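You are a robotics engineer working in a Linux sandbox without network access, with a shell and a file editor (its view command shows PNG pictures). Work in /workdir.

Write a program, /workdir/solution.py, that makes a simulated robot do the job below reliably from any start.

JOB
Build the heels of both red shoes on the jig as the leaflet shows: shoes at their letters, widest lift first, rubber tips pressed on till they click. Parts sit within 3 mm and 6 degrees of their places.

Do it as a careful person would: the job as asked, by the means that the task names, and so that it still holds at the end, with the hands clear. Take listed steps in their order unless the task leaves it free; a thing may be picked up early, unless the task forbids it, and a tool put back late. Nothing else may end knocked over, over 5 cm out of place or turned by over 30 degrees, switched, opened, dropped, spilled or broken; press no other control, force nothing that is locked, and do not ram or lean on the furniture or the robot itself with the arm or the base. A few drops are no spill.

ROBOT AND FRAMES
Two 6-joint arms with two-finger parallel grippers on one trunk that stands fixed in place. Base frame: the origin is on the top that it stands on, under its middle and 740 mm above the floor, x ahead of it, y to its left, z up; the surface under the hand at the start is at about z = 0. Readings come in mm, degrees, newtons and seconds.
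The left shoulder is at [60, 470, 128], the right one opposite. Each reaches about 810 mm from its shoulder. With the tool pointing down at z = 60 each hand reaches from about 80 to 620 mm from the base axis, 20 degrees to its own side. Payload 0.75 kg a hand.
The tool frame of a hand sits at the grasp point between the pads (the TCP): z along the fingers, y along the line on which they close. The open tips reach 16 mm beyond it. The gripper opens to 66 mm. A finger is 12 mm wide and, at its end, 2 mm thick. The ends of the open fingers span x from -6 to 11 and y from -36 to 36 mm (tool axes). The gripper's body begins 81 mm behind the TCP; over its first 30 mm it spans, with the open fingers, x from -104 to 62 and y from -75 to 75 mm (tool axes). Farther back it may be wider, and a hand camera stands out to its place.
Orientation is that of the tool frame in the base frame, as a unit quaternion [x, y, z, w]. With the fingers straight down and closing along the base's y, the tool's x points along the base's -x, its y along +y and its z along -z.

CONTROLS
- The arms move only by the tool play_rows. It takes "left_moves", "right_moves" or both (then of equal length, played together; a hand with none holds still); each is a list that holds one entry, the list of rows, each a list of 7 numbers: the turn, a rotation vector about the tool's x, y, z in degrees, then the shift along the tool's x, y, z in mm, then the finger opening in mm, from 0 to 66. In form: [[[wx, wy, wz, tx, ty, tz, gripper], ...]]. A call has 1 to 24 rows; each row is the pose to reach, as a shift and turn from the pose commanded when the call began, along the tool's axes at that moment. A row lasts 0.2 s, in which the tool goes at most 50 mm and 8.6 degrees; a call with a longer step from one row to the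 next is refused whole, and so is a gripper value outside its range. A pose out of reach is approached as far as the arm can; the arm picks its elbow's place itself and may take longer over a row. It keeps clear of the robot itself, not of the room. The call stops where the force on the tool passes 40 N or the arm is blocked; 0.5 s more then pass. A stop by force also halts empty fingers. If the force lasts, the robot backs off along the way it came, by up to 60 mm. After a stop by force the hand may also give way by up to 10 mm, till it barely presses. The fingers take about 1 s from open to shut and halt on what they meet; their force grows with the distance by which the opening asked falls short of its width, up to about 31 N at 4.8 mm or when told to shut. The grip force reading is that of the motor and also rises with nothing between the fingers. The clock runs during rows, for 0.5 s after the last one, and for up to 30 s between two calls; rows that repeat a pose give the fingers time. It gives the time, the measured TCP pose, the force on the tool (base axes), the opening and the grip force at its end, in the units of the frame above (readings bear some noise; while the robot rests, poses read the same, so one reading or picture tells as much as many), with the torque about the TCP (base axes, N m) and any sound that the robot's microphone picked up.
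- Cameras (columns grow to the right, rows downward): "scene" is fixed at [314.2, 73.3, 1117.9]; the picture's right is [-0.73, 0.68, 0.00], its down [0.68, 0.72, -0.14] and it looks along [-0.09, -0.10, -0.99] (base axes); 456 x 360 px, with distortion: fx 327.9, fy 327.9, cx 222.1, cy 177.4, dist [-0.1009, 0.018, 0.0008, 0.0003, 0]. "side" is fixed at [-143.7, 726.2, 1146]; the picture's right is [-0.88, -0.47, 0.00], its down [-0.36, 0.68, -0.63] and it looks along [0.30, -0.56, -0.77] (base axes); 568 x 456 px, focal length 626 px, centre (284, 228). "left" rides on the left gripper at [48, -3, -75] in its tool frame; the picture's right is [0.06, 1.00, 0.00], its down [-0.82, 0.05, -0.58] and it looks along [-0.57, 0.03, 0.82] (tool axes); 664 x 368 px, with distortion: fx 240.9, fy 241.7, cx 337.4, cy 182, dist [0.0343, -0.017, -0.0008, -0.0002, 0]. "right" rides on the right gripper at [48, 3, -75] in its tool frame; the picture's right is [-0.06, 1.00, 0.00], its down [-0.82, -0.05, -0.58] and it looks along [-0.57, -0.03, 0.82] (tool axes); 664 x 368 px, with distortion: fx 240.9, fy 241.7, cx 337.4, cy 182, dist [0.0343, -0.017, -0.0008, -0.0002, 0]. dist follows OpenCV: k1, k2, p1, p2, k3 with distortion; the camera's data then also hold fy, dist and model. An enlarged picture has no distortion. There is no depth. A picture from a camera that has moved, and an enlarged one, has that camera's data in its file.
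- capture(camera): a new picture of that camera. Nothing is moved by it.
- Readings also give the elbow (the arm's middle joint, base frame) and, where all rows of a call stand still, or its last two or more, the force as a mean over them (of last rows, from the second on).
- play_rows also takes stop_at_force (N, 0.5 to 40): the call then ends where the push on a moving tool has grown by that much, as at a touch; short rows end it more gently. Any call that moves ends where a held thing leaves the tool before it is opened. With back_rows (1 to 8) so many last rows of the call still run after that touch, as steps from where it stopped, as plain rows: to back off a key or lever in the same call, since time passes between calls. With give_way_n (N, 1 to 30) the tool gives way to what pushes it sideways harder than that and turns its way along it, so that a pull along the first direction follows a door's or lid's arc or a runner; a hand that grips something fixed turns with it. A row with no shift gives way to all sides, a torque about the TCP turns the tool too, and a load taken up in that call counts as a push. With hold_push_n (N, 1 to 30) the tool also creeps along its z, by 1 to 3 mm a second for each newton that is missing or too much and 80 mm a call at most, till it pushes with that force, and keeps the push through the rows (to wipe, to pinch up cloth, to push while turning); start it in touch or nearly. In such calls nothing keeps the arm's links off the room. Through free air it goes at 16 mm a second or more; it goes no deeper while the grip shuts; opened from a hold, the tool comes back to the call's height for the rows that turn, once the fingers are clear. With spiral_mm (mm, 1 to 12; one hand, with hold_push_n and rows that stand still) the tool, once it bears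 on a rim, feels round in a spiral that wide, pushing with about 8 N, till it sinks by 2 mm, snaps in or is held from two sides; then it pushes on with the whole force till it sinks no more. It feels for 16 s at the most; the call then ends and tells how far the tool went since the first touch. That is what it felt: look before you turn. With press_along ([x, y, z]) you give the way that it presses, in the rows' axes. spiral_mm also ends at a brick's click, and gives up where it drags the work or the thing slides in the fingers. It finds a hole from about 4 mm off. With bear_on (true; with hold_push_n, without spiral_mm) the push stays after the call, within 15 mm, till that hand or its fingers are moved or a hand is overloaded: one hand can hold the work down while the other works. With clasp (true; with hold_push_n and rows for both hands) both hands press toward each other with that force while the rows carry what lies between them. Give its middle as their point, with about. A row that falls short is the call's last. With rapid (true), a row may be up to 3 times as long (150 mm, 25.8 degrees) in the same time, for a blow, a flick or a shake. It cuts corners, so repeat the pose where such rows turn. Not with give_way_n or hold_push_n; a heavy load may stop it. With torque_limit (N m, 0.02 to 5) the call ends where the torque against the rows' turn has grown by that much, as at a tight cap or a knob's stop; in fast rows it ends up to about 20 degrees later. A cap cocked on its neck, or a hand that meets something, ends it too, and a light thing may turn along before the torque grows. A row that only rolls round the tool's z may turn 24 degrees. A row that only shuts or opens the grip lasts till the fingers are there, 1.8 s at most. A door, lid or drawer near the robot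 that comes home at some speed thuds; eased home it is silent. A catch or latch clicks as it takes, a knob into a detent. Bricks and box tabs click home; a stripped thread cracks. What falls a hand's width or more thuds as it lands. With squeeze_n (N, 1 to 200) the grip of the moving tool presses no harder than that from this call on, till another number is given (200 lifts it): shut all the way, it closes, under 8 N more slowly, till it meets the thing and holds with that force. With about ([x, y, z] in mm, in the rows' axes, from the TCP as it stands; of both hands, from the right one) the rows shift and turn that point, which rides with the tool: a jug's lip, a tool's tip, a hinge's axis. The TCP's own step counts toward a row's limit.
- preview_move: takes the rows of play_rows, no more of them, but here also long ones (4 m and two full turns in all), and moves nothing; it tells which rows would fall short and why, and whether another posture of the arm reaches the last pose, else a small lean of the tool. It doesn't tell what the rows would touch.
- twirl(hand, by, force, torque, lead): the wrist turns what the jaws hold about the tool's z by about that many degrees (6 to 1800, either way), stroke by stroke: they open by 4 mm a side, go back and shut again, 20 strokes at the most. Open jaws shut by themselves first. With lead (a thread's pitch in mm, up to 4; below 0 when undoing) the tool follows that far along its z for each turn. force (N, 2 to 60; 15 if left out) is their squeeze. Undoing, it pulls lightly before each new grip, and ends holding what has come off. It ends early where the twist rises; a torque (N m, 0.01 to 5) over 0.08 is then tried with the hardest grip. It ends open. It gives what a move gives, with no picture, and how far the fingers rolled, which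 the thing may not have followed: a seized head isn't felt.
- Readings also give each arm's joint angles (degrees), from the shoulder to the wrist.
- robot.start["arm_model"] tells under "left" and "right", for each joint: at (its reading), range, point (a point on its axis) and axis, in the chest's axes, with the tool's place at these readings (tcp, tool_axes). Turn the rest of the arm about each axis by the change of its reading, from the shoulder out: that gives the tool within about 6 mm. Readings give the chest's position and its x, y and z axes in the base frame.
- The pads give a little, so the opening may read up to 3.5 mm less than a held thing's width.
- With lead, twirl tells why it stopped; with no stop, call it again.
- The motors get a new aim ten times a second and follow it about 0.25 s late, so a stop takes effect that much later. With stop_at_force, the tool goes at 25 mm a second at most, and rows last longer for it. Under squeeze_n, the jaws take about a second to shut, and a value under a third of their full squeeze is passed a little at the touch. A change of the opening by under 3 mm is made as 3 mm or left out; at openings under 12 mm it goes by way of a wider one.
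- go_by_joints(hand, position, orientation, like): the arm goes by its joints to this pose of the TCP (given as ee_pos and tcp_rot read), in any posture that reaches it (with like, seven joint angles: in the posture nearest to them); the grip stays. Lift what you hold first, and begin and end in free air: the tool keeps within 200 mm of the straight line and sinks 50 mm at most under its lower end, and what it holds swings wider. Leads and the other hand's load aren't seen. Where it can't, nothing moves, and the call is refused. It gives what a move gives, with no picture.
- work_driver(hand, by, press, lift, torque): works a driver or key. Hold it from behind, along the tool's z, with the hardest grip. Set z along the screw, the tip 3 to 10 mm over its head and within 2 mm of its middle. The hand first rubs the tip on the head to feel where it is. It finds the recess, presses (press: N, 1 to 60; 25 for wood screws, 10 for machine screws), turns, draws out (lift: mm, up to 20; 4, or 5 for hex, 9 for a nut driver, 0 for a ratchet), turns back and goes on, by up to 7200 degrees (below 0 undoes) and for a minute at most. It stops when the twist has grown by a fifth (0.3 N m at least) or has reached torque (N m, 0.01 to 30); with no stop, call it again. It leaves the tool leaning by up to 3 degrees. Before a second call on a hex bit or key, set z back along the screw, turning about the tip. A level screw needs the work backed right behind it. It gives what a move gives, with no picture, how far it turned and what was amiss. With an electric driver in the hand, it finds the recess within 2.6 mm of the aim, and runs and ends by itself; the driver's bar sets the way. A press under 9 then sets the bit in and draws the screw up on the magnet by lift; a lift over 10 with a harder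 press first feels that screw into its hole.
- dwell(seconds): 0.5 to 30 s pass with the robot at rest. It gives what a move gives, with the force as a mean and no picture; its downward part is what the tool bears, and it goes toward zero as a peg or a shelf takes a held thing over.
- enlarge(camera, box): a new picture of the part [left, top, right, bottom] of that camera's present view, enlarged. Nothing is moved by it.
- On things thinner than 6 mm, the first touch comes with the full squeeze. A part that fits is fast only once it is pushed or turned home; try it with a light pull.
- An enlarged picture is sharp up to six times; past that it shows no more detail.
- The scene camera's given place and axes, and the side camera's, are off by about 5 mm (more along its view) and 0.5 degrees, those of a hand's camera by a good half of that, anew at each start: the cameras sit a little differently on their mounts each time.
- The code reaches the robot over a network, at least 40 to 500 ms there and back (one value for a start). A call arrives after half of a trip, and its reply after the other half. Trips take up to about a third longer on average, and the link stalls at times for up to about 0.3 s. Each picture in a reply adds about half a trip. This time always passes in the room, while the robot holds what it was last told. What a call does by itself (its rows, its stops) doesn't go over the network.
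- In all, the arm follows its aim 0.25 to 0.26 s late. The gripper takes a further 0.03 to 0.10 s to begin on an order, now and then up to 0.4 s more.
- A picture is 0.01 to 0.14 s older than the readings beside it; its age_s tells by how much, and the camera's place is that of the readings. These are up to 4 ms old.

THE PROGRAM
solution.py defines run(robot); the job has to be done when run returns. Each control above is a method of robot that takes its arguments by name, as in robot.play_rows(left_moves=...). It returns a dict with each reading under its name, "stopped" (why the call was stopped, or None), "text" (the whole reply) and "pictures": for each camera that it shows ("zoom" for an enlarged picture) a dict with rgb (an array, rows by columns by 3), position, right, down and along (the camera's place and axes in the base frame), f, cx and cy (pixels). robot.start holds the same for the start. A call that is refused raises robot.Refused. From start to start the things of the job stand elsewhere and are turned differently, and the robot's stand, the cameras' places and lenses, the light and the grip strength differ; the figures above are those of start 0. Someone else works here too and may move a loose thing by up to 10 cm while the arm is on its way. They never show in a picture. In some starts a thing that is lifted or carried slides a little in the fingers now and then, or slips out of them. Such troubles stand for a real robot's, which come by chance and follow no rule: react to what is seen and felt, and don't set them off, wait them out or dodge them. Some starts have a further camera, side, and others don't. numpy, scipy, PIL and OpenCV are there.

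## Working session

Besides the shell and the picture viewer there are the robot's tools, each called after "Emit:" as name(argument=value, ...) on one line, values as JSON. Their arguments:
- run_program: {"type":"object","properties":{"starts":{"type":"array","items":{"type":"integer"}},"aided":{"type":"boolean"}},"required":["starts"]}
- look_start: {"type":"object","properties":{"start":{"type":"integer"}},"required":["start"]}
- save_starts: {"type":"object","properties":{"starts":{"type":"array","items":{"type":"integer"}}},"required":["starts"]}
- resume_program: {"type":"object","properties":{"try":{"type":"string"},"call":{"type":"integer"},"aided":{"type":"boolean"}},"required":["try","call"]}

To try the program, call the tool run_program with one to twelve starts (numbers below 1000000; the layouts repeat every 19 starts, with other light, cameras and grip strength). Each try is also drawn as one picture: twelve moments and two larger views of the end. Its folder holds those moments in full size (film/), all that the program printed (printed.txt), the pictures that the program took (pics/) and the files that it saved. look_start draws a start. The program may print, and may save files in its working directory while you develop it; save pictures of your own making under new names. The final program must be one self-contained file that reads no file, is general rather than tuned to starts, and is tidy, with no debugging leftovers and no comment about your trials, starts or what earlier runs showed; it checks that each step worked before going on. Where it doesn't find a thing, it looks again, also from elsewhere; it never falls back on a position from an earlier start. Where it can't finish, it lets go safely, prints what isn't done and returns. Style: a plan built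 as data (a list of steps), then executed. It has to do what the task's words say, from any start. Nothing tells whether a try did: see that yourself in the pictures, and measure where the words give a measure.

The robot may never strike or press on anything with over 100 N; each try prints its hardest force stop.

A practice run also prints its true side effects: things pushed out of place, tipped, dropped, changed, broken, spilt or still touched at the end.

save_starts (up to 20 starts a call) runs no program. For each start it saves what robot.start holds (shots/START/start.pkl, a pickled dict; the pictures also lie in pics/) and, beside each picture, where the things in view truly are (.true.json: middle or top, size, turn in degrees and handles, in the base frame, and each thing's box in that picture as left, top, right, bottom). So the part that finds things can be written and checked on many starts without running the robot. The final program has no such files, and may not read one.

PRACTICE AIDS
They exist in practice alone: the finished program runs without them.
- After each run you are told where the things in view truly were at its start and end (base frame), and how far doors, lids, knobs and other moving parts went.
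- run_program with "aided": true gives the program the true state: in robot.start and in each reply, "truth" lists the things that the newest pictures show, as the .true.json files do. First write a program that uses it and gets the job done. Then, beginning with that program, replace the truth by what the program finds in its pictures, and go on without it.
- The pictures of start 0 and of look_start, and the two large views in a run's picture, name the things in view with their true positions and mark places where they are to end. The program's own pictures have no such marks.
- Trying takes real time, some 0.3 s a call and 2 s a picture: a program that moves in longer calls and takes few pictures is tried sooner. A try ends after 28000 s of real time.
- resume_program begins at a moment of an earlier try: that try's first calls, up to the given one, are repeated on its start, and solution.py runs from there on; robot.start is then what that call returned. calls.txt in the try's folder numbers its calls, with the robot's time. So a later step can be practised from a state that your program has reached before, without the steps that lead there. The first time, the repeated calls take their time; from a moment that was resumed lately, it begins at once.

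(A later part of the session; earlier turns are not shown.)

```bash
cd /workdir && cat src/d_vision.py src/e_arm.py
```

```text
# ---------------------------------------------------------------- seeing

Fit = namedtuple("Fit", "pose information pull support count surprise colour")
STILL = np.zeros(6)


def sample(image, places):
    places = places.astype(np.float32)
    return cv2.remap(image, places[..., 0], places[..., 1], cv2.INTER_LINEAR, borderMode=cv2.BORDER_REPLICATE)


class Picture:
    """A hand camera's picture, with the part that the fingers hide masked out."""

    BINS = 8

    def __init__(self, data, camera, fingers, opening):
        self.camera = camera
        self.rgb = cv2.GaussianBlur(data["rgb"].astype(np.float32), (0, 0), 0.7)
        self.focal = np.array([data["f"], data.get("fy", data["f"])])
        self.centre = np.array([data["cx"], data["cy"]]) - 0.5
        self.distortion = data.get("dist", np.zeros(5))
        self.height, self.width = self.rgb.shape[:2]
        self.whole = np.pad(np.ones((self.height - 8, self.width - 8), np.uint8), 4)
        self.free = self.whole.copy()
        to_camera = inv(camera.pose) @ fingers.pose
        for sign, border in ((-1, -2000), (1, 2000)):
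            outer, *tip, inner = self.project(placed(to_camera, finger_lines(sign, opening)))
            shoulder = tip[0] + (outer - tip[0]) * 1.8
            foot = tip[-1] + (inner - tip[-1]) * 4
            corners = np.int32([(border, shoulder[1] - 40), shoulder, *tip, foot, (border, foot[1])])
            cv2.fillPoly(self.free, [corners], 0)
        self.free = cv2.erode(self.free, np.ones((9, 9), np.uint8))
        self.likeness = {}

    def project(self, points):
        """Pixels of points given in the camera's axes."""
        depth = np.maximum(points[..., 2], 1e-3)
        x, y = points[..., 0] / depth, points[..., 1] / depth
        k1, k2, p1, p2, k3 = self.distortion
        r2 = np.minimum(x * x + y * y, 3.0)
        gain = 1 + r2 * (k1 + r2 * (k2 + r2 * k3))
        return np.stack([x * gain + 2 * p1 * x * y + p2 * (r2 + 2 * x * x),
                         y * gain + 2 * p2 * x * y + p1 * (r2 + 2 * y * y)], axis=-1) * self.focal + self.centre

    def cells(self, pixels):
        """Rows and columns of pixels; those outside fall on the masked border."""
        return (np.clip(pixels[..., 1] + 0.5, 0, self.height - 1).astype(int),
                np.clip(pixels[..., 0] + 0.5, 0, self.width - 1).astype(int))

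    @cached_property
    def gradient(self):
        """The gradient of the channel that changes most, relative to the brightness."""
        level = self.rgb.mean(axis=2, keepdims=True) + 40
        dx, dy = (cv2.Sobel(self.rgb, -1, *order, scale=1 / 8) / level for order in ((1, 0), (0, 1)))
        channel = (dx * dx + dy * dy).argmax(axis=2)[..., None]
        return tuple(np.take_along_axis(part, channel, 2)[..., 0] for part in (dx, dy))

    @cached_property
    def faint(self):
        """The weakest gradient that stands out from the grain."""
        return max(0.012, 2.2 * np.median(np.hypot(*self.gradient)[self.free > 0]))

    @cached_property
    def edge_distance(self):
        """For each direction, how far each pixel is from an edge that runs that way."""
        dx, dy = self.gradient
        scale = 100 / self.faint
        edges = cv2.Canny(*(np.int16(np.clip(part * scale, -9000, 9000)) for part in (dx, dy)), 110, 220, L2gradient=True)
        direction = np.arctan2(dy, dx) / np.pi * self.BINS
        return np.array([cv2.distanceTransform(
            np.uint8(~((edges > 0) & (abs((direction - k + self.BINS / 2) % self.BINS - self.BINS / 2) < 0.9))),
            cv2.DIST_L2, 3) for k in range(self.BINS)])

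    @cached_property
    def logs(self):
        return np.log(cv2.GaussianBlur(self.rgb, (0, 0), 1.2) + 8)

    def colour(self, name):
        """How much each pixel is like the named colour, from 0 to 1."""
        if name not in self.likeness:
            logs, (warm, yellow, level) = self.logs, COLOURS[name]
            leeway = 0.075 + 0.17 * np.hypot(warm, yellow)
            miss = (((logs[..., 0] - logs[..., 1] - warm) ** 2 + (logs[..., 1] - logs[..., 2] - yellow) ** 2) / leeway ** 2
                    + ((logs.max(axis=2) - np.log(level + 8)) / 0.5) ** 2)
            self.likeness[name] = 1 / (1 + (miss / 3.5) ** 2)
        return self.likeness[name]

    def edges(self, shape, frames, chosen=slice(None)):
        """The shape's edge samples: places before the camera, pixels, normals and whether they face it."""
        points, along = placed(frames, shape.points[chosen]), turned(frames, shape.along[chosen])
        eye = -np.einsum("...ji,...j->...i", frames[..., :3, :3], frames[..., :3, 3])
        sight = eye[..., None, :] - shape.points[chosen]
        sight /= (sight * sight).sum(axis=-1, keepdims=True) ** 0.5
        one, other = ((sight * faces[chosen]).sum(axis=-1) for faces in (shape.face, shape.other_face))
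        crease = (one > 0) & (other * shape.wall[chosen] * self.focal[0] > 2.2 * points[..., 2])
        facing = np.where(shape.painted[chosen], one > 0.2, (one * other < 0) | crease)
        run = along[..., :2] * points[..., 2:] - points[..., :2] * along[..., 2:]
        return points, self.project(points), unit(run[..., ::-1] * [-1, 1]), facing & (points[..., 2] > 20)

    def tint(self, shape, frame):
        """The colour that a plain shape shows at this pose, as logarithms."""
        if shape.plain:
            pixels = self.project(placed(frame, shape.patches[0][1]))
            shown = self.free[self.cells(pixels)] > 0
            if shown.any():
                return np.median(np.log(self.rgb[self.cells(pixels[shown])] + 8), axis=0)
        return None

    def nearest_edges(self, pixels, normals, painted, reach, tint):
        """How far along each normal the best edge lies, and how strong it is."""
        steps = np.arange(-np.ceil(reach) - 2, np.ceil(reach) + 2.1, 0.5)
        line = pixels[:, None] + steps[:, None] * normals[:, None]
        aside = (normals[:, ::-1] * [1, -1])[:, None]
        profile = sum(sample(self.rgb, line + k * aside) for k in (-1, 0, 1)) / 3
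        slope = profile[:, 4:-2] - profile[:, 2:-4]
        strength = np.where(painted[:, None], np.maximum(slope.mean(axis=2), 0), np.sqrt((slope ** 2).mean(axis=2)))
        before, here, after = strength[:, :-2], strength[:, 1:-1], strength[:, 2:]
        contrast = here / (profile[:, 4:-4].mean(axis=2) + 40) * ((here >= before) & (here > after))
        if tint is not None:
            inside = np.log(profile[:, :-8] + 8) - tint
            contrast *= np.hypot(inside.std(axis=2) / 0.16, (inside.mean(axis=2) + 0.12) / 0.7) < 1
        best = (np.sqrt(contrast) * np.exp(-0.5 * (steps[4:-4] / (0.7 * reach)) ** 2)).argmax(axis=1)
        before, here, after, contrast = (part[np.arange(len(best)), best] for part in (before, here, after, contrast))
        return steps[4:-4][best] + np.clip(0.25 * (before - after) / (before + after - 2 * here - 1e-9), -.3, .3), contrast

    def leverage(self, points, normals):
        """How the edges move along their normals with a twist in the camera's axes."""
        slope = np.c_[normals, -(normals * points[:, :2]).sum(axis=1) / points[:, 2]] * self.focal[0] / points[:, 2:]
        return np.c_[np.cross(points, slope) * DEG, slope]

    def colour_score(self, shape, frames):
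        total = 0
        for name, points, facing, weight in shape.patches:
            seen = placed(frames, points)
            cells = self.cells(self.project(seen))
            shown = self.free[cells] * ((turned(frames, facing) * seen).sum(axis=-1) < 0)
            total = total + weight * ((self.colour(name)[cells] - 0.4) * shown).sum(axis=-1)
        return total

    def blob_score(self, shape, frames):
        """How much a plain shape stands out at these poses: of its colour within, and of another around."""
        (name, inner, *_), (_, outer, *_) = shape.patches[:2]
        within, around = (self.cells(self.project(placed(frames, points))) for points in (inner, outer))
        contrast = norm(self.logs[around] - np.median(self.logs[within], axis=1, keepdims=True), axis=2)
        return ((self.colour(name)[within] * self.free[within]).mean(axis=1) - 0.25) * np.tanh(contrast / 0.12).mean(axis=1)

    def score(self, shape, frames, slack, mask):
        """How well the shape matches at each of these poses, give or take slack pixels."""
        chosen = slice(None, None, 1 + len(shape.points) // (130 if slack > 3 else 260))
        _, pixels, normals, facing = self.edges(shape, frames, chosen)
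        cells = self.cells(pixels)
        direction = np.rint(np.arctan2(normals[..., 1], normals[..., 0]) / np.pi * self.BINS).astype(int) % self.BINS
        match = np.maximum(1 - self.edge_distance[(direction, *cells)] / (2 * slack), 0)
        edges = ((match - 0.25) * facing * mask[cells]).sum(axis=-1) / (facing.sum(axis=-1) + 1)
        return edges + 0.6 * self.colour_score(shape, frames)


def hidden(points, eye, solids):
    """Which points lie in or behind one of these convex solids, seen from the eye."""
    result = np.zeros(len(points), bool)
    for planes in solids:
        outside = points @ planes[:, :3].T + planes[:, 3]
        gap = outside.max(axis=1, keepdims=True)
        margin = np.clip(gap - 1, -1.5, 1.5)
        start, end = eye @ planes[:, :3].T + planes[:, 3] - margin, outside - margin
        crossing = start / (start - end + 1e-9)
        enter = np.where(start > end, crossing, 0).max(axis=1)
        leave = np.where(start < end, crossing, 1).min(axis=1)
        result |= (enter < leave) | (gap[:, 0] < -1.5)
    return result


class Sighting:
    """The attempt to see one thing in one picture, supposing that it may have moved by some leeway."""

    def __init__(self, picture, thing, others, leeway=STILL):
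        self.picture, self.thing, self.shape, self.leeway = picture, thing, thing.shape, leeway
        self.mask = picture.free if self.shape.solids else picture.whole
        self.blockers = [(inv(other.pose) @ picture.camera.pose, other.shape.solids)
                         for other in others if other is not thing and other.found]
        self.expected, jacobian = self.relation()
        root = adjoint(self.expected @ thing.pivot) * leeway
        self.cov = jacobian @ thing.belief.cov @ jacobian.T + root @ root.T + 1e-6 * np.eye(6)

    def relation(self):
        return self.thing.seen_from(self.picture.camera)

    def visible(self, frame):
        points, pixels, _, facing = self.picture.edges(self.shape, frame)
        shown = np.flatnonzero(facing & (self.mask[self.picture.cells(pixels)] > 0))
        for to_other, solids in [(inv(frame), self.shape.solids)] + self.blockers:
            shown = shown[~hidden(placed(to_other, points[shown]), to_other[:3, 3], solids)]
        return shown

    def doubt(self, shown):
        """By how many pixels these edges may lie off their expected places, and their leverage."""
        points, _, normals, _ = self.picture.edges(self.shape, self.expected, shown)
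        leverage = self.picture.leverage(points, normals)
        return np.sqrt(np.percentile((leverage @ self.cov * leverage).sum(axis=1), 85)), leverage

    def search(self, random, doubt, leverage):
        """The best matching pose among those that the belief allows, by a narrowing random search."""
        stiffness, prior = leverage.T @ leverage / len(leverage), inv(self.cov)
        slack = np.clip(doubt / 3, 2, 12)
        twists = random.multivariate_normal(np.zeros(6), 1.5 * self.cov, int(np.clip(60 * doubt ** 1.3, 400, 6000)))
        for _ in range(4 + int(2 * np.log2(slack))):
            scores = (self.picture.score(self.shape, exp(twists) @ self.expected, slack, self.mask)
                      - 0.004 * (twists @ prior * twists).sum(axis=1))
            best = twists[np.argsort(-scores)[:30]]
            step = inv(prior + stiffness * (2.5 / slack) ** 2)
            twists = np.r_[best, np.repeat(best, 12, axis=0) + random.multivariate_normal(np.zeros(6), step, 360)]
            slack = max(1.5, slack * 0.72)
        return exp(best[0]) @ self.expected

    def fit(self, frame, reach):
        """Draws the shape's edges onto those of the picture, from this pose on."""
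        picture, prior = self.picture, inv(self.cov)
        for round_ in range(7):
            if round_ in (0, 3):
                shown, tint = self.visible(frame), picture.tint(self.shape, frame)
            if len(shown) < 6:
                return None
            points, pixels, normals, _ = picture.edges(self.shape, frame, shown)
            scale = picture.focal[0] / points[:, 2]
            offsets, contrast = picture.nearest_edges(pixels, normals, self.shape.painted[shown], reach, tint)
            variance = 0.3 ** 2 + (0.15 * scale) ** 2 + (0.6 * picture.faint / (contrast + 1e-6)) ** 2
            share = np.minimum(self.shape.length[shown] * scale / 10, 1) * (contrast > 0.7 * picture.faint)
            leverage, step = picture.leverage(points, normals), np.zeros(6)
            strayed = log(frame @ inv(self.expected))
            for _ in range(3):
                left = offsets - leverage @ step
                weights = share / variance / (1 + left ** 2 / (2 * variance + (reach - 1.5) ** 2 / 4))
                information = leverage.T @ (leverage * weights[:, None])
                step = np.linalg.solve(information + prior, leverage.T @ (weights * offsets) - prior @ strayed)
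            frame, reach = exp(step) @ frame, max(1.5, reach * 0.7)
        left, strayed = offsets - leverage @ step, strayed + step
        agree = (abs(left) < 0.7 + 0.25 * scale) & (contrast > picture.faint)
        return Fit(frame, information, leverage.T @ (weights * left), agree.mean(), len(shown),
                   strayed @ prior @ strayed, picture.colour_score(self.shape, frame))

    def attempt(self, random, wanted):
        """The thing's fit, or None if too little of it is in view to judge."""
        shown = self.visible(self.expected)
        if len(shown) < 12:
            return None
        doubt, leverage = self.doubt(shown)
        if doubt > 2.5 and not wanted and len(shown) < 45:
            return None
        fit = self.fit(self.expected, np.clip(2.5 * doubt, 2, 6)) if doubt < 4 or self.thing.found else None
        if doubt > 1.5 and not (fit and fit.support > 0.85):
            other = self.fit(self.search(random, doubt, leverage), 3)
            fit = max(filter(None, (fit, other)), key=merit, default=None)
        return fit

    def accept(self, fit):
        noise = np.diag(np.square(spread(0.04, 0.04, 0.1, 0.1)))
        damping = inv(np.eye(6) + fit.information @ noise)
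        self.thing.loosen(self.leeway)
        self.thing.belief.absorb(self.relation, fit.pose, damping @ fit.information, damping @ fit.pull)
        self.thing.found = True


def merit(fit):
    return fit.support * fit.count / (fit.count + 10) + 0.3 * fit.colour - 0.003 * fit.surprise


def credible(fit):
    return fit is not None and fit.support > 0.5 + 2 / fit.count and fit.surprise < 45


# ---------------------------------------------------------------- the arms

JOINTS = [0, 1, 3, 4, 5, 6]
OPEN = 66.0
FINGER_REACH = 16.7
# Where the two corners of a fingertip lie on the tool's x.
FINGERTIP = (-1.9, 8.2)
# The elbow's bend at the arm's longest reach, and the least with which it does fine work.
FULL_STRETCH, LEAST_BEND = 26.0, 55.0
# How far the joints may stand off their readings: for good, and changing with the posture.
BIAS = np.array([2.0, 2.0, 2.0, 3.0, 3.0, 3.0])
FLEX = np.array([0.15, 0.25, 0.3, 0.25, 0.3, 0.25])
# Each joint comes up to a precise pose from this far off, so that its friction is the same every time.
# The shoulder always comes from above; the others come the way that they will go on.
RUN_UP = np.array([0.8, -2.2, -1.5, 1.0, 1.3, 1.5])
EITHER_WAY = np.array([True, False, True, True, True, True])
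# How far shoulder and elbow give way, in degrees for each N m.
COMPLIANCE = np.array([0, 0.39, 0.305, 0, 0, 0])
# How far a thing may slide in the fingers, in the tool's axes.
SLIDE = np.array([2.0, 5.0, 3.0, 3.0, 0.5, 3.0])


class Arm:
    """One arm: its readings, the pose last commanded, and the frames that truly ride on it."""

    def __init__(self, robot, side, belief):
        self.robot, self.side, self.belief = robot, side, belief
        start, model = robot.start, robot.start["arm_model"][side]
        chest = compose(np.transpose(start["chest axes"]), start["chest position"])
        axes, points = unit(np.array(model["axis"])[JOINTS]), np.array(model["point"])[JOINTS]
        self.screws = np.c_[axes, DEG * np.cross(points, axes)] @ adjoint(chest).T
        self.home = chest @ compose(Rotation.from_matrix(np.transpose(model["tool_axes"])).as_matrix(), model["tcp"])
        self.home_angles = np.array(model["at"])[JOINTS]
        self.range = np.array(model["range"], float)[JOINTS].T
        self.limits = self.range + [[2], [-2]]
        self.limits[0, 2] = FULL_STRETCH
        self.stand = belief.add(Frame(np.eye(4)), spread(0.15, 0.1, 2, 2))
        self.bias, self.flex = belief.add(Offsets(), BIAS), belief.add(Offsets(), FLEX)
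        self.angles = self.home_angles
        self.note(start)
        self.lens = inv(self.reading) @ self.camera_reading(start["pictures"][side])
        self.camera = belief.add(Frame(self.lens, self), spread(0.4, 0.4, 2.5, 2.5))
        self.fingers = belief.add(Thing(f"{side} fingers", finger_shape(OPEN), self), spread(0.3, 0.3, 0.6, 0.6))
        self.aim, self.grip, self.load, self.sounds = self.reading, OPEN, None, ""
        self.lag, self.slack, self.wound, self.visited = np.zeros(6), np.zeros(6), RUN_UP, self.angles

    # ------------------------------------------------------------ kinematics

    def forward(self, angles):
        """The tool's pose at these joint angles, and its Jacobian."""
        frame, columns = np.eye(4), []
        for screw, link in zip(self.screws, exp(self.screws * (angles - self.home_angles)[:, None])):
            columns.append(adjoint(frame) @ screw)
            frame = frame @ link
        return frame @ self.home, np.transpose(columns)

    def inverse(self, goal, angles, limits):
        """The joint angles that come closest to the goal, the tool's place counting before its lean."""
        for _ in range(40):
            frame, jacobian = self.forward(angles)
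            jacobian, miss = adjoint(inv(frame)) @ jacobian, log(inv(frame) @ goal)
            step = np.linalg.solve(jacobian.T @ jacobian + 0.02 * np.eye(6), jacobian.T @ miss)
            free = (angles + step > limits[0]) & (angles + step < limits[1])
            if not free.all():
                step[~free] = (np.clip(angles + step, *limits) - angles)[~free]
                step[free] = np.linalg.lstsq(jacobian[:, free], miss - jacobian[:, ~free] @ step[~free], rcond=None)[0]
            angles = np.clip(angles + step / max(1, abs(step).max() / 15), *limits)
            if abs(step).max() < 0.003:
                break
        return angles

    def posture(self, goal):
        """The joint readings at which the tool truly stands at the goal, and by how much it falls short."""
        offsets, goal = self.bias.value + self.flex.value, inv(self.stand.pose) @ goal
        results = []
        for seed in [self.angles + offsets] + [np.r_[self.home_angles[:3], 0, 90, roll] for roll in (0, -120, 120)]:
            angles = self.inverse(goal, seed, self.limits)
            results.append((angles - offsets, norm(log(inv(goal) @ self.forward(angles)[0])) + 99 * (angles[4] < 8)))
            if results[-1][1] < 0.1:
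                break
        return min(results, key=lambda result: round(result[1]))

    def angles_for(self, goal):
        return self.posture(goal)[0]

    def state(self):
        stand, jacobian = self.stand.state()
        frame, columns = self.forward(self.angles + self.bias.value + self.flex.value)
        jacobian[:, self.bias.at] = jacobian[:, self.flex.at] = adjoint(stand) @ columns
        return stand @ frame @ self.remainder, jacobian

    @property
    def pose(self):
        return self.state()[0]

    # ------------------------------------------------------------ readings

    @staticmethod
    def camera_reading(data):
        axes = np.transpose([data["right"], data["down"], data["along"]])
        return compose(Rotation.from_matrix(axes).as_matrix(), data["position"])

    def set_reading(self, reading, rough_angles):
        angles = self.inverse(reading, rough_angles, self.range)
        keep = np.exp(-0.5 * (norm(angles - self.angles) / 35) ** 2)
        self.flex.value = self.flex.value * keep
        self.belief.loosen(self.flex, FLEX * np.sqrt(1.003 - keep ** 2), keep)
        self.reading, self.angles = reading, angles
        self.remainder = inv(self.forward(angles)[0]) @ reading

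    def note(self, reply):
        read = {key.removeprefix(self.side + "_"): value for key, value in reply.items()}
        self.set_reading(compose(Rotation.from_quat(read["tcp_rot"]).as_matrix(), read["ee_pos"]),
                         np.array(read["joint angles"])[JOINTS])
        self.width, self.force, self.reply = read["width"], np.array(read["contact_force"]), reply

    def photograph(self):
        data = self.robot.capture(camera=self.side)["pictures"][self.side]
        self.set_reading(self.camera_reading(data) @ inv(self.lens), self.angles)
        return Picture(data, self.camera, self.fingers, self.width)

    def trail(self):
        """How far the joints are behind their command."""
        return self.inverse(self.aim, self.angles, self.range) - self.angles

    # ------------------------------------------------------------ moving

    def aim_at(self, angles):
        return self.forward(np.clip(angles + self.lag, *self.limits))[0]

    def play(self, aims):
        """Commands these poses in turn."""
        for first in range(0, len(aims), 24):
            steps, width = [inv(self.aim) @ aim for aim in aims[first:first + 24]], self.width
            rows = [[*turn_of(step).tolist(), *step[:3, 3].tolist(), self.grip] for step in steps]
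            try:
                self.note(self.robot.play_rows(**{f"{self.side}_moves": [rows]}))
            except self.robot.Refused as refusal:
                raise Setback(f"a move of the {self.side} arm was refused: {refusal}") from None
            stopped, short = self.reply["stopped"], "out of reach" in self.reply["text"]
            self.aim = self.reading if stopped else self.aim_at(self.angles) if short else self.aim @ steps[-1]
            self.sounds += str(self.reply.get("heard") or "")
            if self.load and self.width < 25:
                thing = self.let_go()
                thing.found = False
                raise Setback(f"the {thing.name} is not in the fingers")
            if self.load and 0.7 < abs(self.width - width) < 5:
                self.load.loosen(SLIDE)
            if stopped or short:
                raise Setback(f"the {self.side} arm was {stopped or 'out of reach'}")

    def let_go(self, parent=None):
        thing, self.load = self.load, None
        thing.hand_to(parent)
        return thing

    def route(self, postures, pace):
        """Commands that lead through these postures: straight, or joint by joint where the wrist swings far."""
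        aims, last = [self.aim], self.angles
        for angles in postures:
            if abs(angles - last)[3:].max() < 60:
                aims += between(aims[-1], self.aim_at(angles), pace)
            else:
                for part in stages(abs(angles - last).max() / 4):
                    aim = self.aim_at(last + part * (angles - last))
                    short = offset(aims[-1], aim)[2] < 8 and norm((aim - aims[-1])[:3, 3]) < 45
                    aims += [aim] if short else between(aims[-1], aim, pace)
            last = angles
        return aims[1:]

    def move(self, *goals, pace=36.0):
        """Takes the tool through these true poses."""
        self.play(self.route([self.angles_for(goal) for goal in goals], pace))

    def approach(self, goal, away=UP, via=(), pace=36.0):
        """Brings the tool to the goal from the side away, with its joints' friction taken up."""
        angles = self.angles_for(goal)
        leaving = self.angles_for(pose(*10 * away) @ goal) - angles
        run_up = np.where(EITHER_WAY & (leaving * RUN_UP < -0.1 * RUN_UP ** 2), -RUN_UP, RUN_UP)
        self.lag += (np.sign(self.wound) - np.sign(run_up)) * self.slack / 2
        self.wound, again = run_up, abs(angles - self.visited).max() < 3 and (run_up == self.wound).all()
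        aims = self.route([self.angles_for(way) for way in via] + [angles + run_up], pace)
        self.play(aims + [self.aim_at(angles + run_up * part) for part in (1, 0.7, 0.45, 0.25, 0.1, 0, 0)])
        self.lag += (np.clip(self.trail(), -12, 12) - self.lag) * (0.6 if again else 1)
        self.visited = angles

    def gauge_friction(self):
        """Measures how much command each joint swallows when it turns back."""
        self.approach(self.pose)
        self.play(between(self.aim, self.aim_at(self.angles + 1.5 * self.wound), 15))
        self.slack = np.minimum(abs(self.trail() - self.lag), abs(RUN_UP))

    def advance(self, goal, away=UP, extra=0.0):
        """Goes on to the goal, pushing by up to extra beyond it; gives how far the tool stays short of it."""
        end = self.aim_at(self.angles_for(goal))
        self.play(between(self.aim, end, 5) + [end])
        while (short := offset(self.pose, goal, away)[1]) > 0.8 and extra > 0:
            push = min(short + 0.3, extra)
            extra -= push
            self.play([pose(*-push * part * away) @ self.aim for part in (0.5, 1, 1)])
        return short

    def effort(self, force):
        """The further command with which the joints pull the tool straight up with this force."""
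        frame, jacobian = self.forward(self.angles)
        return force * COMPLIANCE * (adjoint(pose(*-frame[:3, 3])) @ jacobian)[5] / DEG / 1000

    def push(self, forces, done):
        """Pushes straight down with each of these forces in turn till done(), and eases off again."""
        start = self.aim
        angles = self.angles + self.trail()
        for force in forces:
            aim = self.forward(angles - self.effort(force))[0]
            self.play(between(self.aim, aim, 6) + [aim])
            if done():
                break
        self.play(between(self.aim, start, 12))

    def rise(self, height, weight=0.0, pace=14.0):
        """Goes straight up, making up for the joints' friction and for a new load of this weight."""
        here = self.pose
        angles = self.angles_for(raised(here, height))
        way = np.sign(self.angles_for(raised(here, 10)) - self.angles_for(here))
        turning = (way * self.wound > 0) & (abs(angles - self.angles) > 0.7)
        extra = np.where(turning, way * self.slack, 0) + self.effort(weight)
        first = self.aim_at(self.angles + extra)
        self.play(between(self.aim, first, 15) + between(first, self.aim_at(angles + extra), pace))

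        self.grip = opening
        self.play([self.aim])
```

Emit:
run_program(starts=[3,7,9,12], aided=true)

```text
start 3: the program ran to its end; ended at 818 s after 377 calls; force stops 9, the hardest at 52 N; side effects: none; picture: runs/024_start3/film.png
truly, at the start (base frame, mm): heeling jig middle [330.0, 25.0, 59.0], turned -90.0 degrees; left red shoe middle [339.0, 207.0, 73.0], turned 1.0 degrees; brown heel lift middle [336.0, 307.0, 20.0], turned 1.0 degrees; cream heel lift middle [251.0, 306.0, 20.0], turned 1.0 degrees; orange heel lift middle [421.0, 307.0, 20.0], turned 1.0 degrees; grey heel lift middle [335.0, 389.0, 20.0], turned 1.0 degrees; right red shoe middle [340.0, -158.0, 73.0], turned 0.0 degrees; brown heel lift middle [423.0, -339.0, 20.0], turned 0.0 degrees; cream heel lift middle [338.0, -339.0, 20.0], turned 0.0 degrees; orange heel lift middle [253.0, -257.0, 20.0], turned 0.0 degrees; grey heel lift middle [339.0, -257.0, 20.0], turned 0.0 degrees; rubber heel tip middle [421.0, 389.0, 20.0], turned 1.0 degrees; rubber heel tip middle [254.0, -339.0, 20.0], turned 0.0 degrees; right heel parts board middle [340.0, -245.0, 51.0], turned -90.0 degrees; left heel parts board middle [338.0, 295.0, 51.0], turned -89.0 degrees; leaflet middle [632.0, -7.0, 133.0], turned -90.0 degrees
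truly, at the end (base frame, mm): heeling jig middle [330.0, 25.0, 59.0], turned -90.0 degrees; left red shoe middle [330.0, 78.0, 89.0], turned 0.0 degrees; brown heel lift middle [245.0, 78.0, 115.0], turned 0.0 degrees; cream heel lift middle [245.0, 78.0, 122.0], turned 0.0 degrees; orange heel lift middle [245.0, 77.0, 129.0], turned 0.0 degrees; grey heel lift middle [261.0, 104.0, 25.0], turned 6.0 degrees; right red shoe middle [330.0, -28.0, 89.0], turned 0.0 degrees; brown heel lift middle [245.0, -27.0, 115.0], turned 0.0 degrees; cream heel lift middle [245.0, -27.0, 122.0], turned 0.0 degrees; orange heel lift middle [245.0, -28.0, 129.0], turned 0.0 degrees; grey heel lift middle [245.0, -27.0, 136.0], turned 0.0 degrees; rubber heel tip middle [420.0, 389.0, 20.0], turned 1.0 degrees; rubber heel tip middle [254.0, -336.0, 20.0], turned 0.0 degrees; left heel parts board middle [338.0, 294.0, 51.0], turned -89.0 degrees; right heel parts board middle [341.0, -242.0, 51.0], turned -90.0 degrees; duster middle [264.0, 555.0, 19.0], its own corners [[333.0, 600.0, 1.0], [312.0, 526.0, 18.0], [174.0, 504.0, 1.0], [177.0, 586.0, 11.0]], 24% lying open
Stopped: the left arm was stopped in row 8 (left hand): the force on the tool passed its limit at 52 N (the readings are from after the stop); the commanded pose is now the measured one
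Not done: put the grey lift on the left shoe; put the rubber tip on the right shoe; press the right tip home; put the rubber tip on the left shoe; press the left tip home; make sure of the left shoe; make sure of the right shoe

start 7: the program ran to its end; ended at 928 s after 481 calls; force stops 0; side effects: none; picture: runs/024_start7/film.png
truly, at the start (base frame, mm): heeling jig middle [330.0, 75.0, 59.0], turned -90.0 degrees; left red shoe middle [347.0, 247.0, 73.0], turned 1.0 degrees; brown heel lift middle [344.0, 347.0, 20.0], turned 1.0 degrees; cream heel lift middle [259.0, 346.0, 20.0], turned 1.0 degrees; orange heel lift middle [429.0, 348.0, 20.0], turned 1.0 degrees; grey heel lift middle [344.0, 429.0, 20.0], turned 1.0 degrees; right red shoe middle [340.0, -109.0, 73.0], turned 1.0 degrees; brown heel lift middle [425.0, -290.0, 20.0], turned 1.0 degrees; cream heel lift middle [340.0, -291.0, 20.0], turned 1.0 degrees; orange heel lift middle [255.0, -210.0, 20.0], turned 1.0 degrees; grey heel lift middle [340.0, -209.0, 20.0], turned 1.0 degrees; rubber heel tip middle [429.0, 430.0, 20.0], turned 1.0 degrees; rubber heel tip middle [256.0, -292.0, 20.0], turned 1.0 degrees; right heel parts board middle [341.0, -197.0, 51.0], turned -89.0 degrees; leaflet middle [594.0, 86.0, 133.0], turned -90.0 degrees; left heel parts board middle [346.0, 335.0, 51.0], turned -89.0 degrees
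truly, at the end (base frame, mm): heeling jig middle [330.0, 75.0, 59.0], turned -90.0 degrees; left red shoe middle [330.0, 128.0, 89.0], turned 0.0 degrees; brown heel lift middle [244.0, 127.0, 115.0], turned 0.0 degrees; cream heel lift middle [244.0, 127.0, 122.0], turned 0.0 degrees; orange heel lift middle [244.0, 127.0, 129.0], turned 0.0 degrees; grey heel lift middle [245.0, 127.0, 136.0], turned 0.0 degrees; right red shoe middle [330.0, 22.0, 89.0], turned 0.0 degrees; brown heel lift middle [245.0, 23.0, 115.0], turned 0.0 degrees; cream heel lift middle [245.0, 23.0, 122.0], turned 0.0 degrees; orange heel lift middle [245.0, 23.0, 129.0], turned 0.0 degrees; grey heel lift middle [245.0, 23.0, 136.0], turned 0.0 degrees; rubber heel tip middle [245.0, 127.0, 144.0], turned 0.0 degrees; rubber heel tip middle [245.0, 23.0, 144.0], turned -1.0 degrees; left heel parts board middle [346.0, 334.0, 51.0], turned -89.0 degrees; right heel parts board middle [342.0, -194.0, 51.0], turned -90.0 degrees; duster middle [264.0, 605.0, 19.0], its own corners [[333.0, 650.0, 1.0], [312.0, 576.0, 18.0], [174.0, 554.0, 1.0], [177.0, 636.0, 11.0]], 24% lying open
Both heels are built.

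start 9: the program ran to its end; ended at 535 s after 277 calls; force stops 2, the hardest at 42 N; side effects: none; picture: runs/024_start9/film.png
truly, at the start (base frame, mm): heeling jig middle [330.0, 25.0, 59.0], turned -90.0 degrees; left red shoe middle [336.0, 227.0, 73.0], turned -4.0 degrees; brown heel lift middle [341.0, 326.0, 20.0], turned -4.0 degrees; cream heel lift middle [256.0, 331.0, 20.0], turned -4.0 degrees; orange heel lift middle [426.0, 321.0, 20.0], turned -4.0 degrees; grey heel lift middle [346.0, 408.0, 20.0], turned -4.0 degrees; right red shoe middle [337.0, -161.0, 73.0], turned 0.0 degrees; brown heel lift middle [421.0, -342.0, 20.0], turned 0.0 degrees; cream heel lift middle [336.0, -343.0, 20.0], turned 0.0 degrees; orange heel lift middle [251.0, -261.0, 20.0], turned 0.0 degrees; grey heel lift middle [336.0, -261.0, 20.0], turned 0.0 degrees; rubber heel tip middle [431.0, 402.0, 20.0], turned -4.0 degrees; rubber heel tip middle [252.0, -343.0, 20.0], turned 0.0 degrees; right heel parts board middle [338.0, -249.0, 51.0], turned -90.0 degrees; leaflet middle [614.0, -22.0, 133.0], turned -89.0 degrees; left heel parts board middle [342.0, 314.0, 51.0], turned -94.0 degrees
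truly, at the end (base frame, mm): heeling jig middle [330.0, 25.0, 59.0], turned -90.0 degrees; left red shoe middle [330.0, 78.0, 89.0], turned 0.0 degrees; brown heel lift middle [245.0, 77.0, 115.0], turned 1.0 degrees; cream heel lift middle [256.0, 331.0, 20.0], turned -4.0 degrees; orange heel lift middle [426.0, 321.0, 20.0], turned -4.0 degrees; grey heel lift middle [346.0, 408.0, 20.0], turned -4.0 degrees; right red shoe middle [330.0, -27.0, 89.0], turned 0.0 degrees; brown heel lift middle [245.0, -26.0, 115.0], turned 0.0 degrees; cream heel lift middle [313.0, -301.0, 12.0], turned 12.0 degrees; orange heel lift middle [254.0, -257.0, 20.0], turned 0.0 degrees; grey heel lift middle [364.0, -251.0, 18.0], turned 0.0 degrees; rubber heel tip middle [431.0, 402.0, 20.0], turned -4.0 degrees; rubber heel tip middle [254.0, -339.0, 20.0], turned 0.0 degrees; left heel parts board middle [342.0, 314.0, 51.0], turned -94.0 degrees; right heel parts board middle [341.0, -245.0, 51.0], turned -90.0 degrees; duster middle [264.0, 555.0, 19.0], its own corners [[333.0, 600.0, 1.0], [312.0, 526.0, 18.0], [174.0, 504.0, 1.0], [177.0, 586.0, 11.0]], 24% lying open
Stopped: the right cream lift is not in the fingers
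Not done: put the cream lift on the right shoe; put the cream lift on the left shoe; put the orange lift on the right shoe; put the orange lift on the left shoe; put the grey lift on the right shoe; put the grey lift on the left shoe; put the rubber tip on the right shoe; press the right tip home; put the rubber tip on the left shoe; press the left tip home; make sure of the left shoe; make sure of the right shoe

start 12: the program ran to its end; ended at 939 s after 439 calls; force stops 0; side effects: none; picture: runs/024_start12/film.png
truly, at the start (base frame, mm): heeling jig middle [330.0, 75.0, 59.0], turned -90.0 degrees; left red shoe middle [338.0, 262.0, 73.0], turned 2.0 degrees; brown heel lift middle [334.0, 361.0, 20.0], turned 2.0 degrees; cream heel lift middle [249.0, 359.0, 20.0], turned 2.0 degrees; orange heel lift middle [419.0, 363.0, 20.0], turned 2.0 degrees; grey heel lift middle [332.0, 443.0, 20.0], turned 2.0 degrees; right red shoe middle [336.0, -97.0, 73.0], turned 0.0 degrees; brown heel lift middle [418.0, -279.0, 20.0], turned 0.0 degrees; cream heel lift middle [334.0, -278.0, 20.0], turned 0.0 degrees; orange heel lift middle [249.0, -196.0, 20.0], turned 0.0 degrees; grey heel lift middle [334.0, -196.0, 20.0], turned 0.0 degrees; rubber heel tip middle [417.0, 445.0, 20.0], turned 2.0 degrees; rubber heel tip middle [249.0, -278.0, 20.0], turned 0.0 degrees; right heel parts board middle [335.0, -184.0, 51.0], turned -90.0 degrees; left heel parts board middle [336.0, 349.0, 51.0], turned -88.0 degrees; leaflet middle [632.0, 36.0, 133.0], turned -92.0 degrees
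truly, at the end (base frame, mm): heeling jig middle [330.0, 75.0, 59.0], turned -90.0 degrees; left red shoe middle [330.0, 128.0, 89.0], turned 0.0 degrees; brown heel lift middle [245.0, 127.0, 115.0], turned 0.0 degrees; cream heel lift middle [245.0, 127.0, 122.0], turned -1.0 degrees; orange heel lift middle [245.0, 127.0, 129.0], turned 1.0 degrees; grey heel lift middle [332.0, 443.0, 20.0], turned 2.0 degrees; right red shoe middle [303.0, -10.0, 68.0], turned 5.0 degrees; brown heel lift middle [214.0, 0.0, 67.0], turned 5.0 degrees; cream heel lift middle [212.0, 5.0, 73.0], turned 5.0 degrees; orange heel lift middle [211.0, 9.0, 78.0], turned 5.0 degrees; grey heel lift middle [209.0, 13.0, 84.0], turned 5.0 degrees; rubber heel tip middle [417.0, 445.0, 20.0], turned 2.0 degrees; rubber heel tip middle [250.0, -281.0, 20.0], turned 0.0 degrees; left heel parts board middle [336.0, 349.0, 51.0], turned -88.0 degrees; right heel parts board middle [336.0, -187.0, 51.0], turned -89.0 degrees; duster middle [264.0, 605.0, 19.0], its own corners [[333.0, 650.0, 1.0], [312.0, 576.0, 18.0], [174.0, 554.0, 1.0], [177.0, 636.0, 11.0]], 24% lying open
Stopped: the right grey lift is not where it was
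Not done: put the grey lift on the right shoe; put the grey lift on the left shoe; put the rubber tip on the right shoe; press the right tip home; put the rubber tip on the left shoe; press the left tip home; make sure of the left shoe; make sure of the right shoe
```

```bash
cd /workdir && cat st.sh tr.sh; for s in 3 7 9 12; do echo "=== $s"; grep -E "STEP|DROP|SETBACK" runs/024_start$s/trace.txt | cut -c1-170 | tail -n +7; done
```

```text
#!/bin/bash
# st.sh RUN : steps and setbacks, compact
for f in /workdir/runs/$1*/trace.txt; do echo "## $f"; grep -E '^(STEP|SETBACK|Traceback|  File|[A-Za-z]*Error)' $f | sed 's/STEP //; s/ the / /g; s/ shoe on jig//; s/ on \(left\|right\) shoe/ \1/; s/ call /@/; s/SETBACK/!!/; s/put //' | cut -c1-110 | tr '\n' ';'; echo; done
#!/bin/bash
# tr.sh RUN from-pattern [nlines]
f=$(ls /workdir/runs/$1*/trace.txt); sed -n "/$2/,\$p" $f | head -${3:-80} | sed 's/  */ /g; s/\[ /[/g; s/ \]/]/g' | cut -c1-190
=== 3
STEP put the brown lift on the right shoe call 77
DROP right brown lift from [247.6 -23.7 168.5] ypr[-0.5 -0.7 -0.4] call 89
SETBACK the right brown lift is not in the fingers call 90
STEP put the brown lift on the right shoe call 92
STEP put the brown lift on the left shoe call 99
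DROP left brown lift from [337.3 315.3 165.4] ypr[0.5 1.6 1.3] call 110
SETBACK the left brown lift is not in the fingers call 111
STEP put the brown lift on the left shoe call 112
STEP put the cream lift on the right shoe call 137
DROP right cream lift from [ 335.5 -333.4  179.2] ypr[-0.1  1.5 -0.5] call 148
SETBACK the right cream lift is not in the fingers call 149
STEP put the cream lift on the right shoe call 150
STEP put the cream lift on the left shoe call 178
DROP left cream lift from [247.6  82.4 164.7] ypr[ 0.5 -0.8  1.1] call 189
SETBACK the left cream lift is not in the fingers call 190
STEP put the cream lift on the left shoe call 192
STEP put the orange lift on the right shoe call 199
DROP right orange lift from [242.1 -21.5 176.7] ypr[-0.2  0.  -0.1] call 210
SETBACK the right orange lift is not in the fingers call 211
STEP put the orange lift on the right shoe call 212
STEP put the orange lift on the left shoe call 237
DROP left orange lift from [420.8 318.7 160.6] ypr[0.8 1.6 1.3] call 248
SETBACK the left orange lift is not in the fingers call 249
STEP put the orange lift on the left shoe call 251
STEP put the grey lift on the right shoe call 276
DROP right grey lift from [ 340.8 -259.2  112.7] ypr[ 0.5  1.  -0.9] call 288
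SETBACK the right grey lift is not in the fingers call 289
STEP put the grey lift on the right shoe call 291
STEP put the grey lift on the left shoe call 321
DROP left grey lift from [338.8 392.6  17.5] ypr[0.3 0.4 0.6] call 331
SETBACK the left grey lift is not in the fingers call 334
STEP put the grey lift on the left shoe call 335
SETBACK the left arm was stopped in row 20 (left hand): the force on the tool passed its limit at 44 N (the readings are from after the stop); the commanded pose is now t
STEP put the grey lift on the left shoe call 350
SETBACK the left arm was stopped in row 8 (left hand): the force on the tool passed its limit at 48 N (the readings are from after the stop); the commanded pose is now th
STEP put the grey lift on the left shoe call 353
SETBACK the left arm was stopped in row 8 (left hand): the force on the tool passed its limit at 50 N (the readings are from after the stop); the commanded pose is now th
STEP put the grey lift on the left shoe call 356
SETBACK the left arm was stopped in row 8 (left hand): the force on the tool passed its limit at 48 N (the readings are from after the stop); the commanded pose is now th
STEP put the grey lift on the left shoe call 359
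SETBACK the left arm was stopped in row 8 (left hand): the force on the tool passed its limit at 49 N (the readings are from after the stop); the commanded pose is now th
STEP put the grey lift on the left shoe call 362
SETBACK the left arm was stopped in row 8 (left hand): the force on the tool passed its limit at 50 N (the readings are from after the stop); the commanded pose is now th
STEP put the grey lift on the left shoe call 365
SETBACK the left arm was stopped in row 8 (left hand): the force on the tool passed its limit at 49 N (the readings are from after the stop); the commanded pose is now th
STEP put the grey lift on the left shoe call 368
SETBACK the left arm was stopped in row 8 (left hand): the force on the tool passed its limit at 48 N (the readings are from after the stop); the commanded pose is now th
STEP put the grey lift on the left shoe call 371
SETBACK the left arm was stopped in row 8 (left hand): the force on the tool passed its limit at 52 N (the readings are from after the stop); the commanded pose is now th
=== 7
STEP put the brown lift on the right shoe call 80
DROP right brown lift from [ 432.9 -291.5   17.7] ypr[ 0.4  0.2 -0.5] call 89
STEP put the brown lift on the left shoe call 105
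DROP left brown lift from [348.3 348.9  83.1] ypr[1.2 0.2 0.1] call 117
SETBACK the left brown lift is not in the fingers call 118
STEP put the brown lift on the left shoe call 120
STEP put the cream lift on the right shoe call 147
DROP right cream lift from [248.3  22.9 169.5] ypr[ 1.  -0.2 -0.3] call 160
SETBACK the right cream lift is not in the fingers call 161
STEP put the cream lift on the right shoe call 162
STEP put the cream lift on the left shoe call 169
DROP left cream lift from [263.6 345.5  39.1] ypr[ 1.4 -0.1  0.1] call 178
SETBACK the left cream lift is not in the fingers call 179
STEP put the cream lift on the left shoe call 181
STEP put the orange lift on the right shoe call 211
DROP right orange lift from [ 261.5 -207.5  176.3] ypr[-0.2  0.  -0.1] call 222
SETBACK the right orange lift is not in the fingers call 223
STEP put the orange lift on the right shoe call 224
STEP put the orange lift on the left shoe call 257
DROP left orange lift from [434.4 350.4  18.7] ypr[ 1.3 -0.  -0. ] call 266
STEP put the grey lift on the right shoe call 284
DROP right grey lift from [ 345.1 -211.4   80.3] ypr[ 0.6  0.7 -0.4] call 295
SETBACK the right grey lift is not in the fingers call 296
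STEP put the grey lift on the right shoe call 298
STEP put the grey lift on the left shoe call 326
DROP left grey lift from [347.1 431.5  45.1] ypr[1.2 0.  0.2] call 336
SETBACK the left grey lift is not in the fingers call 337
STEP put the grey lift on the left shoe call 339
STEP put the rubber tip on the right shoe call 365
DROP right rubber tip from [ 266.5 -286.7   60.7] ypr[-3.7 -0.7 -0.1] call 375
SETBACK the right rubber tip is not in the fingers call 376
STEP put the rubber tip on the right shoe call 378
SETBACK the right rubber tip did not go on call 400
STEP put the rubber tip on the right shoe call 400
STEP press the right tip home call 410
STEP put the rubber tip on the left shoe call 424
DROP left rubber tip from [430.5 433.7  45.6] ypr[ 0.8  0.6 -0.4] call 433
SETBACK the left rubber tip is not in the fingers call 434
STEP put the rubber tip on the left shoe call 436
STEP press the left tip home call 463
STEP make sure of the left shoe call 474
STEP make sure of the right shoe call 477
STEP clear the right hand call 479
STEP clear the left hand call 480
=== 9
STEP put the brown lift on the right shoe call 80
DROP right brown lift from [ 435.8 -339.1   35.8] ypr[0.9 0.  0. ] call 89
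SETBACK the right brown lift is not in the fingers call 90
STEP put the brown lift on the right shoe call 92
STEP put the brown lift on the left shoe call 119
DROP left brown lift from [251.9  81.9 169.8] ypr[ 1.3 -1.1  0.6] call 132
SETBACK the left brown lift is not in the fingers call 133
STEP put the brown lift on the left shoe call 134
STEP put the cream lift on the right shoe call 141
DROP right cream lift from [ 334.6 -310.4  183.1] ypr[ 0.6  0.6 -0.9] call 154
SETBACK the right cream lift is not in the fingers call 155
STEP put the cream lift on the right shoe call 156
SETBACK the right arm was stopped in row 3 (right hand): the force on the tool passed its limit at 41 N (the readings are from after the stop); the commanded pose is now 
STEP put the cream lift on the right shoe call 172
SETBACK the fingers do not get around the right cream lift call 178
STEP put the cream lift on the right shoe call 180
SETBACK the right arm was stopped in row 3 (right hand): the force on the tool passed its limit at 42 N (the readings are from after the stop); the commanded pose is now 
STEP put the cream lift on the right shoe call 194
SETBACK the fingers do not get around the right cream lift call 200
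STEP put the cream lift on the right shoe call 202
SETBACK the right cream lift is not in the fingers call 218
STEP put the cream lift on the right shoe call 220
SETBACK the right cream lift is not in the fingers call 232
STEP put the cream lift on the right shoe call 234
SETBACK the right cream lift is not in the fingers call 246
STEP put the cream lift on the right shoe call 248
SETBACK the fingers do not get around the right cream lift call 258
STEP put the cream lift on the right shoe call 260
SETBACK the right cream lift is not in the fingers call 272
=== 12
STEP put the brown lift on the right shoe call 81
DROP right brown lift from [ 416.  -282.5  176.4] ypr[-1.8  1.7 -1.8] call 92
SETBACK the right brown lift is not in the fingers call 93
STEP put the brown lift on the right shoe call 94
STEP put the brown lift on the left shoe call 122
DROP left brown lift from [340.8 358.8  26.4] ypr[1.5 0.4 0.1] call 132
SETBACK the left brown lift is not in the fingers call 133
STEP put the brown lift on the left shoe call 135
STEP put the cream lift on the right shoe call 163
DROP right cream lift from [ 337.  -285.2   15.4] ypr[-0.9  0.4 -0.2] call 172
STEP put the cream lift on the left shoe call 188
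DROP left cream lift from [251.8 123.1 164.5] ypr[ 0.  -0.7  0.6] call 199
SETBACK the left cream lift is not in the fingers call 200
STEP put the cream lift on the left shoe call 202
STEP put the orange lift on the right shoe call 209
DROP right orange lift from [ 253.6 -204.1   45.7] ypr[-0.9 -0.3 -0.1] call 219
SETBACK the right orange lift is not in the fingers call 220
STEP put the orange lift on the right shoe call 222
STEP put the orange lift on the left shoe call 248
DROP left orange lift from [423.6 363.7 141.4] ypr[1.3 1.4 0.8] call 260
SETBACK the left orange lift is not in the fingers call 261
STEP put the orange lift on the left shoe call 263
STEP put the grey lift on the right shoe call 290
DROP right grey lift from [253.2  15.6 179.9] ypr[-0.5 -0.  -1.6] call 303
SETBACK the right grey lift is not in the fingers call 304
STEP put the grey lift on the right shoe call 305
SETBACK the right grey lift does not sit on the pins call 338
STEP put the grey lift on the right shoe call 339
SETBACK the right grey lift did not go on call 360
STEP put the grey lift on the right shoe call 360
SETBACK the right grey lift did not go on call 373
STEP put the grey lift on the right shoe call 373
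SETBACK the right grey lift does not sit on the pins call 388
STEP put the grey lift on the right shoe call 389
SETBACK the right grey lift does not sit on the pins call 414
STEP put the grey lift on the right shoe call 416
SETBACK the right grey lift is not where it was call 429
STEP put the grey lift on the right shoe call 429
SETBACK the right grey lift is not where it was call 430
STEP put the grey lift on the right shoe call 430
SETBACK the right grey lift is not where it was call 431
STEP put the grey lift on the right shoe call 431
SETBACK the right grey lift is not where it was call 432
```

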